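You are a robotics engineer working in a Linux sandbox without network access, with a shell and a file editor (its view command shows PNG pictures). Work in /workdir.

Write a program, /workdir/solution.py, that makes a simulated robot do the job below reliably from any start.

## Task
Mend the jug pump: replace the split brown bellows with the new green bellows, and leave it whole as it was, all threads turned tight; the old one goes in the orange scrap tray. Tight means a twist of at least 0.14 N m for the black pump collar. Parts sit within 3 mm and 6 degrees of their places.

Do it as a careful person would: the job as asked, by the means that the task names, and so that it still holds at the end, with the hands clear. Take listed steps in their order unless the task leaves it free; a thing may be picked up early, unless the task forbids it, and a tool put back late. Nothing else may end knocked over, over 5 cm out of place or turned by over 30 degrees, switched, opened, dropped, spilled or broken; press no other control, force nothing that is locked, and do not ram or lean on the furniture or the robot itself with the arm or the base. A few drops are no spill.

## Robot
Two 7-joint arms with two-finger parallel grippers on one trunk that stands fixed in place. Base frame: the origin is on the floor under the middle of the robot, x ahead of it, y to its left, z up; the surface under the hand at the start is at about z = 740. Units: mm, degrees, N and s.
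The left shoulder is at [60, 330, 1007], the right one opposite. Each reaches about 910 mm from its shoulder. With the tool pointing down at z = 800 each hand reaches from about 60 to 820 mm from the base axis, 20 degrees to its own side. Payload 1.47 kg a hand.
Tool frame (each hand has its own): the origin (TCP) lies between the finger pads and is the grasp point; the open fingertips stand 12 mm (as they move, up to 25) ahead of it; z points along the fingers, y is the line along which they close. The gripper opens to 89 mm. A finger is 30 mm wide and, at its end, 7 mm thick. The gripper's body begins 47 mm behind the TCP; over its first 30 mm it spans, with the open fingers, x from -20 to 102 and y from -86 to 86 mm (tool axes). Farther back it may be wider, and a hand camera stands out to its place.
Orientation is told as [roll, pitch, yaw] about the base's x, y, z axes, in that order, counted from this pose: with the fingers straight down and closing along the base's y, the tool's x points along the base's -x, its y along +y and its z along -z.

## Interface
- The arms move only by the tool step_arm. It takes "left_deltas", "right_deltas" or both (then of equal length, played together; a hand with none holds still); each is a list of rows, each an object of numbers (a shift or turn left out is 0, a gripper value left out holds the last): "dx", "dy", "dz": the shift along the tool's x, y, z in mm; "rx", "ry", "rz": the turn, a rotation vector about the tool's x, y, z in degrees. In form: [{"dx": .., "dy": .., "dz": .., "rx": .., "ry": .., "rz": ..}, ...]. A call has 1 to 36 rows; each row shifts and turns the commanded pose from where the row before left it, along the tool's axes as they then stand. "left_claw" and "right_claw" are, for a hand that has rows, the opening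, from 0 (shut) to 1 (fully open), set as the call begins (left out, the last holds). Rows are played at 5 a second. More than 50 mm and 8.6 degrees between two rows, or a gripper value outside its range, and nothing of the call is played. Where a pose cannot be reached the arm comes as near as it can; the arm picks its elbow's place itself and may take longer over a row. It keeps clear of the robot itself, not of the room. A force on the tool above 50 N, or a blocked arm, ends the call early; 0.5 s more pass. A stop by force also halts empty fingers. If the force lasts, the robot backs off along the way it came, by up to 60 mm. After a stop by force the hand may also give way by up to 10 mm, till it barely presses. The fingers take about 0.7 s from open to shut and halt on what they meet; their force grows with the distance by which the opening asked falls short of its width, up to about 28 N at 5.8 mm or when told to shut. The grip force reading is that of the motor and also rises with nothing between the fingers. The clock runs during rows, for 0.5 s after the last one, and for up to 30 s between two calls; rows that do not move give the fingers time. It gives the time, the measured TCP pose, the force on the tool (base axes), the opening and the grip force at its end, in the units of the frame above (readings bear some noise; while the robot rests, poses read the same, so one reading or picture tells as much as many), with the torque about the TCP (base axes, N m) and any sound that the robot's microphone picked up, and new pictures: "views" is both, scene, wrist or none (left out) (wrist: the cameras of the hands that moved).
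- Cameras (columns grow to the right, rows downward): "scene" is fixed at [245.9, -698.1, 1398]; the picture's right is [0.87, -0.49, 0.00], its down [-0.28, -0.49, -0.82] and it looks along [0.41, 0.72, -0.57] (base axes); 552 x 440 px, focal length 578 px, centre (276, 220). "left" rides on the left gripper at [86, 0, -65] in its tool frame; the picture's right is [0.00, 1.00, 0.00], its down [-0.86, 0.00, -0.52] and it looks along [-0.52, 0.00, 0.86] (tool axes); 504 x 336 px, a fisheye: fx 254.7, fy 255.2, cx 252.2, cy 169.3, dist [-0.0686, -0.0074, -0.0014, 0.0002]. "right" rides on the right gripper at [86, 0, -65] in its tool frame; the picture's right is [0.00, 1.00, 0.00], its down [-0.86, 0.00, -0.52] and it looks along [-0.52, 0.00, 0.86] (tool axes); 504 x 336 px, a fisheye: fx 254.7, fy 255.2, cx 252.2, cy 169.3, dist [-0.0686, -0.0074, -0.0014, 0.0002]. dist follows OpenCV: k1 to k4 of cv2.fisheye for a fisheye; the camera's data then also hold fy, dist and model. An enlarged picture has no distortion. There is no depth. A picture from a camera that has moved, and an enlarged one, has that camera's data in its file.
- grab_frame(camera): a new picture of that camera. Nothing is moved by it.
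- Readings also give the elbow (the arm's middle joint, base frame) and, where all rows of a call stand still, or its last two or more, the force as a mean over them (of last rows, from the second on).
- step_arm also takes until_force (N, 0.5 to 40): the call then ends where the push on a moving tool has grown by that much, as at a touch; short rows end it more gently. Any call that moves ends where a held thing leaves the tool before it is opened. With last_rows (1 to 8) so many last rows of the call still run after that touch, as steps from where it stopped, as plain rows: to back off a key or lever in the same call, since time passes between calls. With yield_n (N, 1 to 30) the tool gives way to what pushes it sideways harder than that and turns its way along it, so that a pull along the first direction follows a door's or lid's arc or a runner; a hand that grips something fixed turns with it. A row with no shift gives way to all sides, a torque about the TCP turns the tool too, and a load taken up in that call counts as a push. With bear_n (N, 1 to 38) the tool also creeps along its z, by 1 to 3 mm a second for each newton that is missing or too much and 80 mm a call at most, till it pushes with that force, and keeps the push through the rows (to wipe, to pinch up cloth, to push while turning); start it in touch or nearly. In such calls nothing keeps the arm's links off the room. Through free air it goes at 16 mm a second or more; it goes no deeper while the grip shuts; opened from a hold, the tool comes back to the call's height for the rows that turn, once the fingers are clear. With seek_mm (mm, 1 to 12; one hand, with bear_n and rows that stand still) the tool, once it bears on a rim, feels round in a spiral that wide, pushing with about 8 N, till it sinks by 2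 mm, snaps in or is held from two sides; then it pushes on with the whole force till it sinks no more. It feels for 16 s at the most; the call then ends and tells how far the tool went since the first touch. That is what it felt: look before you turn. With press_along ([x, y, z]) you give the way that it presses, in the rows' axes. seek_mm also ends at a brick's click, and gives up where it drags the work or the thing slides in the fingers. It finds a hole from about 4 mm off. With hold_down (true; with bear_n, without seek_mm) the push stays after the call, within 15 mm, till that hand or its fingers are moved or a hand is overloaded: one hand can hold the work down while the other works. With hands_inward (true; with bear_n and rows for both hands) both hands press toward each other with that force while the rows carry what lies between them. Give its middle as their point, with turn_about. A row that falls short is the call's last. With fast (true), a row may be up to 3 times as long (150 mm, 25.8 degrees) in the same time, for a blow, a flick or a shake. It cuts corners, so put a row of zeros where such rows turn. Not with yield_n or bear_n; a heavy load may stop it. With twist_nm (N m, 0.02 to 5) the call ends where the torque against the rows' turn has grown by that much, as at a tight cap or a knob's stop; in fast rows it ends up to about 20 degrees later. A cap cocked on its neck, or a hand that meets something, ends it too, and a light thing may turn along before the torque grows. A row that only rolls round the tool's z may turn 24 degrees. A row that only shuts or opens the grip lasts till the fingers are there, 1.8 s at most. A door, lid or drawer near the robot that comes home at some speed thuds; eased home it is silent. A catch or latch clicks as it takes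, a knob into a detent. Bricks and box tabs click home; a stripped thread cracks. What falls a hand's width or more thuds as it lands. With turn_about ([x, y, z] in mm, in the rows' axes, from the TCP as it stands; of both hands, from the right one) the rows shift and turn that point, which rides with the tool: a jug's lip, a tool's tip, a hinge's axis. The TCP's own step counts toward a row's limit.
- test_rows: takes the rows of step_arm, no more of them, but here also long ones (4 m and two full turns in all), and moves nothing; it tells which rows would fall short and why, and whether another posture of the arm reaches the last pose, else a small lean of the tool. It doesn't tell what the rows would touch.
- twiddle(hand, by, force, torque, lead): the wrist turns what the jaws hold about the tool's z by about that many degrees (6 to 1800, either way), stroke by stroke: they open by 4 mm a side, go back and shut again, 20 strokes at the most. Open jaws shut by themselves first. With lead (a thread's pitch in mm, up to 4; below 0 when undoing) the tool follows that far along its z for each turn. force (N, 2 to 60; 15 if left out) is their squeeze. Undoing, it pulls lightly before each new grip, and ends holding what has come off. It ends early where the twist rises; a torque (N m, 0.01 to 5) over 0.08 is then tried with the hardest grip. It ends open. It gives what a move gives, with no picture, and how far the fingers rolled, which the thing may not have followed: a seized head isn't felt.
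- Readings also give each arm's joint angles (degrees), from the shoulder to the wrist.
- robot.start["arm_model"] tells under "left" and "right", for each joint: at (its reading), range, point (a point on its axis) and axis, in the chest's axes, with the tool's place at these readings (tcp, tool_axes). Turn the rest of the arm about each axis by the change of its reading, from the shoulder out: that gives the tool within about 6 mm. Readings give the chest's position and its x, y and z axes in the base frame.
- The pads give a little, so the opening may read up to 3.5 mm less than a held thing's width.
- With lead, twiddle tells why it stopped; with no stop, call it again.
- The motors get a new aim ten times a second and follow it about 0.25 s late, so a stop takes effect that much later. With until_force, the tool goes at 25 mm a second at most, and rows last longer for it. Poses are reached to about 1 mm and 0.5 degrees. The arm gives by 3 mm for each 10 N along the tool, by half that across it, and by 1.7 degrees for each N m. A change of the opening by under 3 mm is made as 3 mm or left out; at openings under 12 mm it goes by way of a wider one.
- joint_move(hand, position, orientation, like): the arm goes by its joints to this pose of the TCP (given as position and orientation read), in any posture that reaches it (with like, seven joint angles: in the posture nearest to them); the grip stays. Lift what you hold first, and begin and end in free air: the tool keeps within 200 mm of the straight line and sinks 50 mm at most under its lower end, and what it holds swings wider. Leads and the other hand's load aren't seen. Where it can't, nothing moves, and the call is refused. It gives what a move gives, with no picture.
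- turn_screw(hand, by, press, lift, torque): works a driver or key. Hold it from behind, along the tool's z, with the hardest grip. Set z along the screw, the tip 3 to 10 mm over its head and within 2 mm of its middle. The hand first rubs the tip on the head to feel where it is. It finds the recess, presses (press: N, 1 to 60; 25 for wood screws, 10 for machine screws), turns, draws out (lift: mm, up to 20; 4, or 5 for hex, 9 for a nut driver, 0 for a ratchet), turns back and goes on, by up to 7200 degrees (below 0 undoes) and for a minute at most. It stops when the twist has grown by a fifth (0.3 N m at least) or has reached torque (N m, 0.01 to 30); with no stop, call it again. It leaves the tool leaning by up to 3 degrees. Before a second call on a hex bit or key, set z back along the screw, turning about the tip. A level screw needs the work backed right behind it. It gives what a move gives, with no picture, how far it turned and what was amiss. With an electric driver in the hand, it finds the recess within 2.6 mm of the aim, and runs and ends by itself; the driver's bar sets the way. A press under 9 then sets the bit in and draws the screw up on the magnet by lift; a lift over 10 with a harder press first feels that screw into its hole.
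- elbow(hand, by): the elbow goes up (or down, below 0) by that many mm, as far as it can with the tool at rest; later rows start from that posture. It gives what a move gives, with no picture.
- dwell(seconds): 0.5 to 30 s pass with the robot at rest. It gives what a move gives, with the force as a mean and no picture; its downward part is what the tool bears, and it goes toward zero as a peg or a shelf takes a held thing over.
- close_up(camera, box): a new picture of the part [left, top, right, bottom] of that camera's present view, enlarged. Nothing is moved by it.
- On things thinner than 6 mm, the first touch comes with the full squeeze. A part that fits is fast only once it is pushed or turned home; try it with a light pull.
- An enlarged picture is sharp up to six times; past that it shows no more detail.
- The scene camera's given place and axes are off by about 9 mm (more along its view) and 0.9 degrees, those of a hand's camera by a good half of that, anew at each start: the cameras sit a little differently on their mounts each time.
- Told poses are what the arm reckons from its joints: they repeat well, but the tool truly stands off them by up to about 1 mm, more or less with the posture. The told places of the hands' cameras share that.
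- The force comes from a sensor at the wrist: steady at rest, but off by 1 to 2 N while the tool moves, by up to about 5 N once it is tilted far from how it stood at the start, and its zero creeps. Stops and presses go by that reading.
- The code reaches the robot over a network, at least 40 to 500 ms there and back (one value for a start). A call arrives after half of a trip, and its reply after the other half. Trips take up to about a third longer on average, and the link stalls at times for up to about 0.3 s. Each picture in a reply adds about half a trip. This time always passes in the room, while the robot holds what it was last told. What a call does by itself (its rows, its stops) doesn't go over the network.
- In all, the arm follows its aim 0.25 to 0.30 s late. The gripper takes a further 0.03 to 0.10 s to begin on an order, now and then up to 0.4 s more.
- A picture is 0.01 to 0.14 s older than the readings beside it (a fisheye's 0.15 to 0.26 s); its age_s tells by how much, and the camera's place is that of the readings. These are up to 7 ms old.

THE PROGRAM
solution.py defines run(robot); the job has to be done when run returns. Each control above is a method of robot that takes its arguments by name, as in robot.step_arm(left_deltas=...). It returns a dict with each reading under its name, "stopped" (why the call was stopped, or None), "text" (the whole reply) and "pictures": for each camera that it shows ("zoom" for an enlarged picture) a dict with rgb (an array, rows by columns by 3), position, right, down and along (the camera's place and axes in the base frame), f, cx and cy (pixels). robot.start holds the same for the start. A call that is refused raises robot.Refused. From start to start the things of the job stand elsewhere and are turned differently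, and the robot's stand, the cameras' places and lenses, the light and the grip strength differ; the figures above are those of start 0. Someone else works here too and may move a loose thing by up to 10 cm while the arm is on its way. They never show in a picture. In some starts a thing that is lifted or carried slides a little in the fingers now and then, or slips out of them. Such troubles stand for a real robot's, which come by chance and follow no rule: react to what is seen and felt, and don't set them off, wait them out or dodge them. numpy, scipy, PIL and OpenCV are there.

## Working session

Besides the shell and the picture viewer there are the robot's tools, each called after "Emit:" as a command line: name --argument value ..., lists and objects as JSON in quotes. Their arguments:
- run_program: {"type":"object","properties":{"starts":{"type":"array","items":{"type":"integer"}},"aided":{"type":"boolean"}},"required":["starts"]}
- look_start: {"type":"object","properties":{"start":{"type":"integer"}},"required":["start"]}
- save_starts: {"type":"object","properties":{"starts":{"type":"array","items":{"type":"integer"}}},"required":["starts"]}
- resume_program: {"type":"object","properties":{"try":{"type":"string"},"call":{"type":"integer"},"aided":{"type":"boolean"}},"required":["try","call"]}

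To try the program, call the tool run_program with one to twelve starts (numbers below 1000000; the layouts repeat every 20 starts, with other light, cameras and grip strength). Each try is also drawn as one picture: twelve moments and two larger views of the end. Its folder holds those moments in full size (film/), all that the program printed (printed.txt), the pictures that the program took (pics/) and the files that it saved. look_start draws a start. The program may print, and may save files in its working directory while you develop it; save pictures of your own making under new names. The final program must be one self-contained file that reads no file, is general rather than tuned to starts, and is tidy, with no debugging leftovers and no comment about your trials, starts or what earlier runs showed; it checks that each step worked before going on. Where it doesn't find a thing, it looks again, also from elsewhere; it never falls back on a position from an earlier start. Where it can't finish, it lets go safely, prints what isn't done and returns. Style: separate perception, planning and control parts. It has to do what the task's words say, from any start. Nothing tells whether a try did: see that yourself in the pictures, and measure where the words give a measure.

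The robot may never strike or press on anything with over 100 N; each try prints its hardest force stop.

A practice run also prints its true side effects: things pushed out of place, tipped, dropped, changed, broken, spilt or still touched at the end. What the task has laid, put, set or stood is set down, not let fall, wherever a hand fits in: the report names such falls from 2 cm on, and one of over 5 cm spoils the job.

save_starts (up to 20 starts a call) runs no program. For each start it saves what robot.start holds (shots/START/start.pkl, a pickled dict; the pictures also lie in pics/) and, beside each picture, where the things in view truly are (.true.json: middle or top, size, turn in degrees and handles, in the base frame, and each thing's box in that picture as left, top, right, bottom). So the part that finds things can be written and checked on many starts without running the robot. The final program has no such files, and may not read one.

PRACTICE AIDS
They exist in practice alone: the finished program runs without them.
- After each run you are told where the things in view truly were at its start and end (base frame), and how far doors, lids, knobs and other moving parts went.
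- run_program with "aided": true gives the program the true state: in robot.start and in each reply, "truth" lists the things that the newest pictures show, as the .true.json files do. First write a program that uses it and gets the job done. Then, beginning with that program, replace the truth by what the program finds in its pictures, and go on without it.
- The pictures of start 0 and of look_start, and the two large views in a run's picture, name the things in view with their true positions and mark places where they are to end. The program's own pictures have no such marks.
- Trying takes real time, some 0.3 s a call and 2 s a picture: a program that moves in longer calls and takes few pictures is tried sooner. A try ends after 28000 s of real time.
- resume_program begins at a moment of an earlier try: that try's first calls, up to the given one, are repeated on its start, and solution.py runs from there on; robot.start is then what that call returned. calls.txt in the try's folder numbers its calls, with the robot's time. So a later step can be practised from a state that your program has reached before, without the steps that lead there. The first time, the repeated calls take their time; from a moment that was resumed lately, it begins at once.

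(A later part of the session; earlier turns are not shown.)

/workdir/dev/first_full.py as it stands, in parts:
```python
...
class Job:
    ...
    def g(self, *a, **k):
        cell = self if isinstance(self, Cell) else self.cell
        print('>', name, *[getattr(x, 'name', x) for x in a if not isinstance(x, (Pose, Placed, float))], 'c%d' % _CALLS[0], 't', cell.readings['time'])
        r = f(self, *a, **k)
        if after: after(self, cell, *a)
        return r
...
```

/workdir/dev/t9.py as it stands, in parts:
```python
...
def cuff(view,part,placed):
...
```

```bash
cd /workdir; python3 - <<'E'
import glob,cv2,numpy as np
def pics(d): return [f for f in sorted(glob.glob(f'{d}/pics/*.png')) if 'scene' not in f]
def green(f):
    h=cv2.cvtColor(cv2.imread(f)[170:270,225:280],cv2.COLOR_BGR2HSV); return int(((h[...,0]>45)&(h[...,0]<75)&(h[...,1]>70)).sum())
rows=[]
for d in ('runs/028_start324','runs/027_start204','runs/028_start312'):
    fs=pics(d); g=[green(f) for f in fs]; i=max(k for k in range(len(fs)) if g[k]>0.8*max(g))
    ims=[]
    for f in fs[i-1:i+2]:
        im=cv2.resize(cv2.imread(f)[80:300,142:362],(440,440),interpolation=cv2.INTER_CUBIC); im=np.clip(im*1.35,0,255).astype('u1')
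        cv2.putText(im,d[-3:]+' '+f.split('/')[-1][:3],(4,20),0,.7,(0,255,255),2); ims.append(im)
    rows.append(np.hstack(ims))
cv2.imwrite('pics/cuff.png',np.vstack(rows))
E
```

```text
(no output)
```

View /workdir/pics/cuff.png

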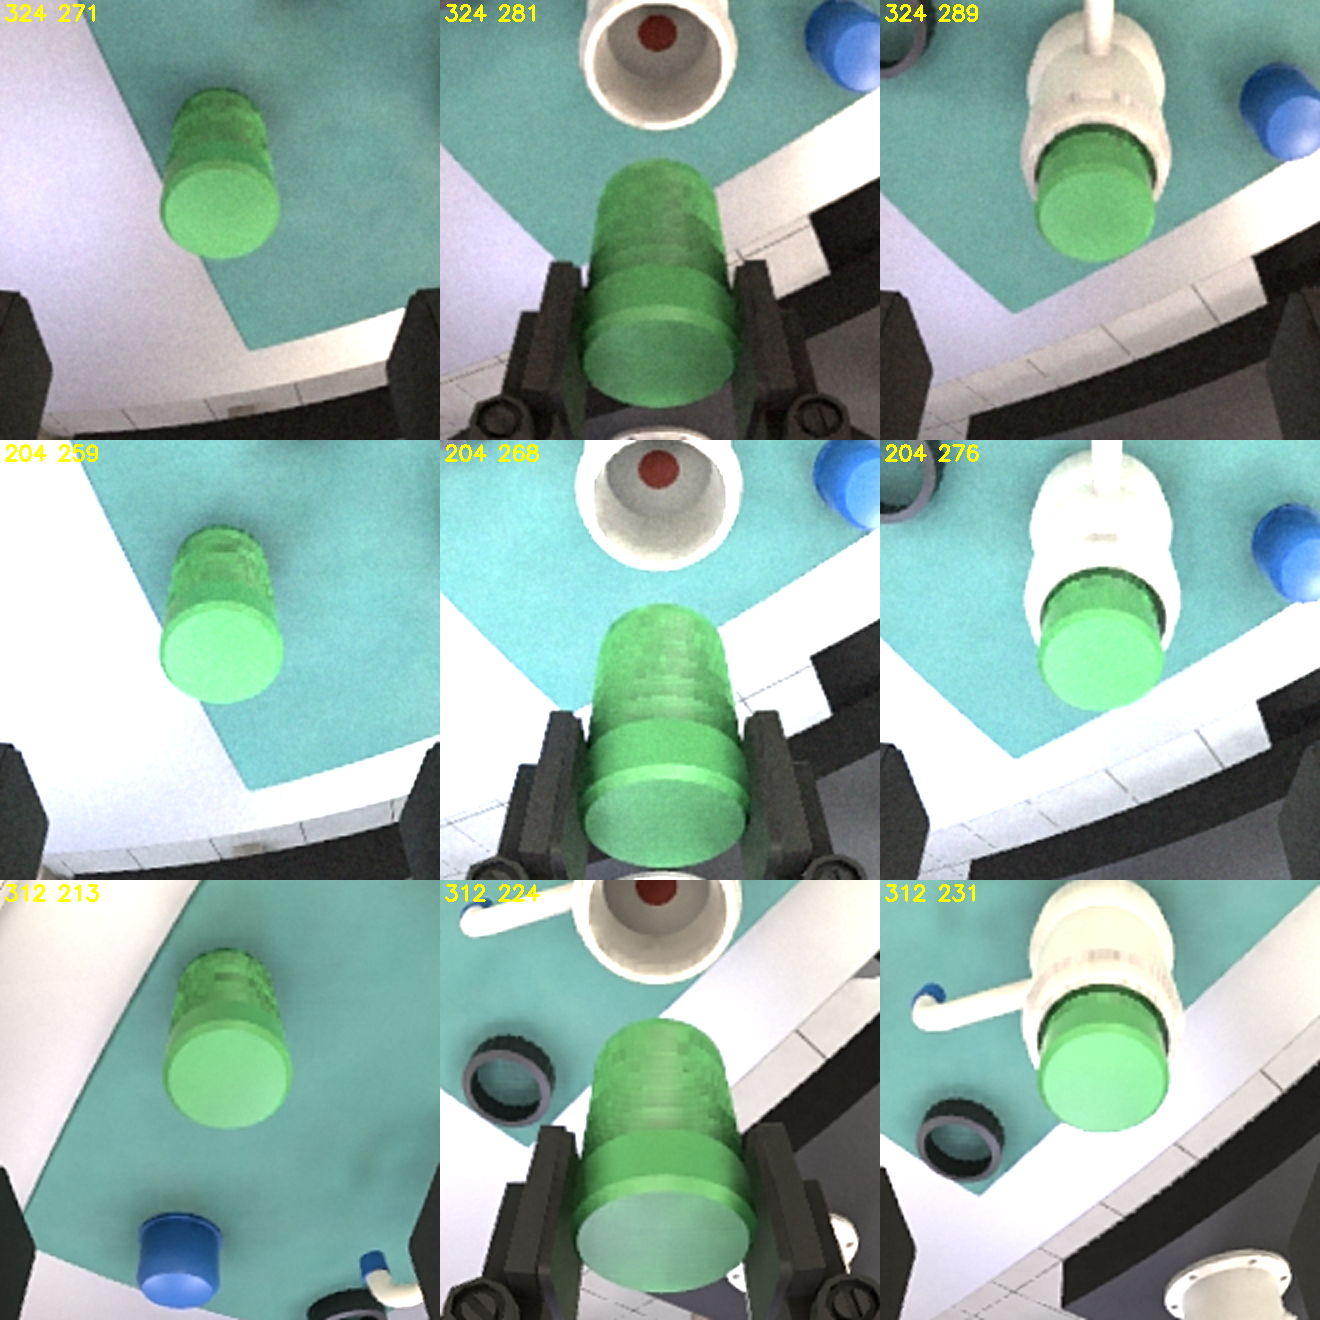

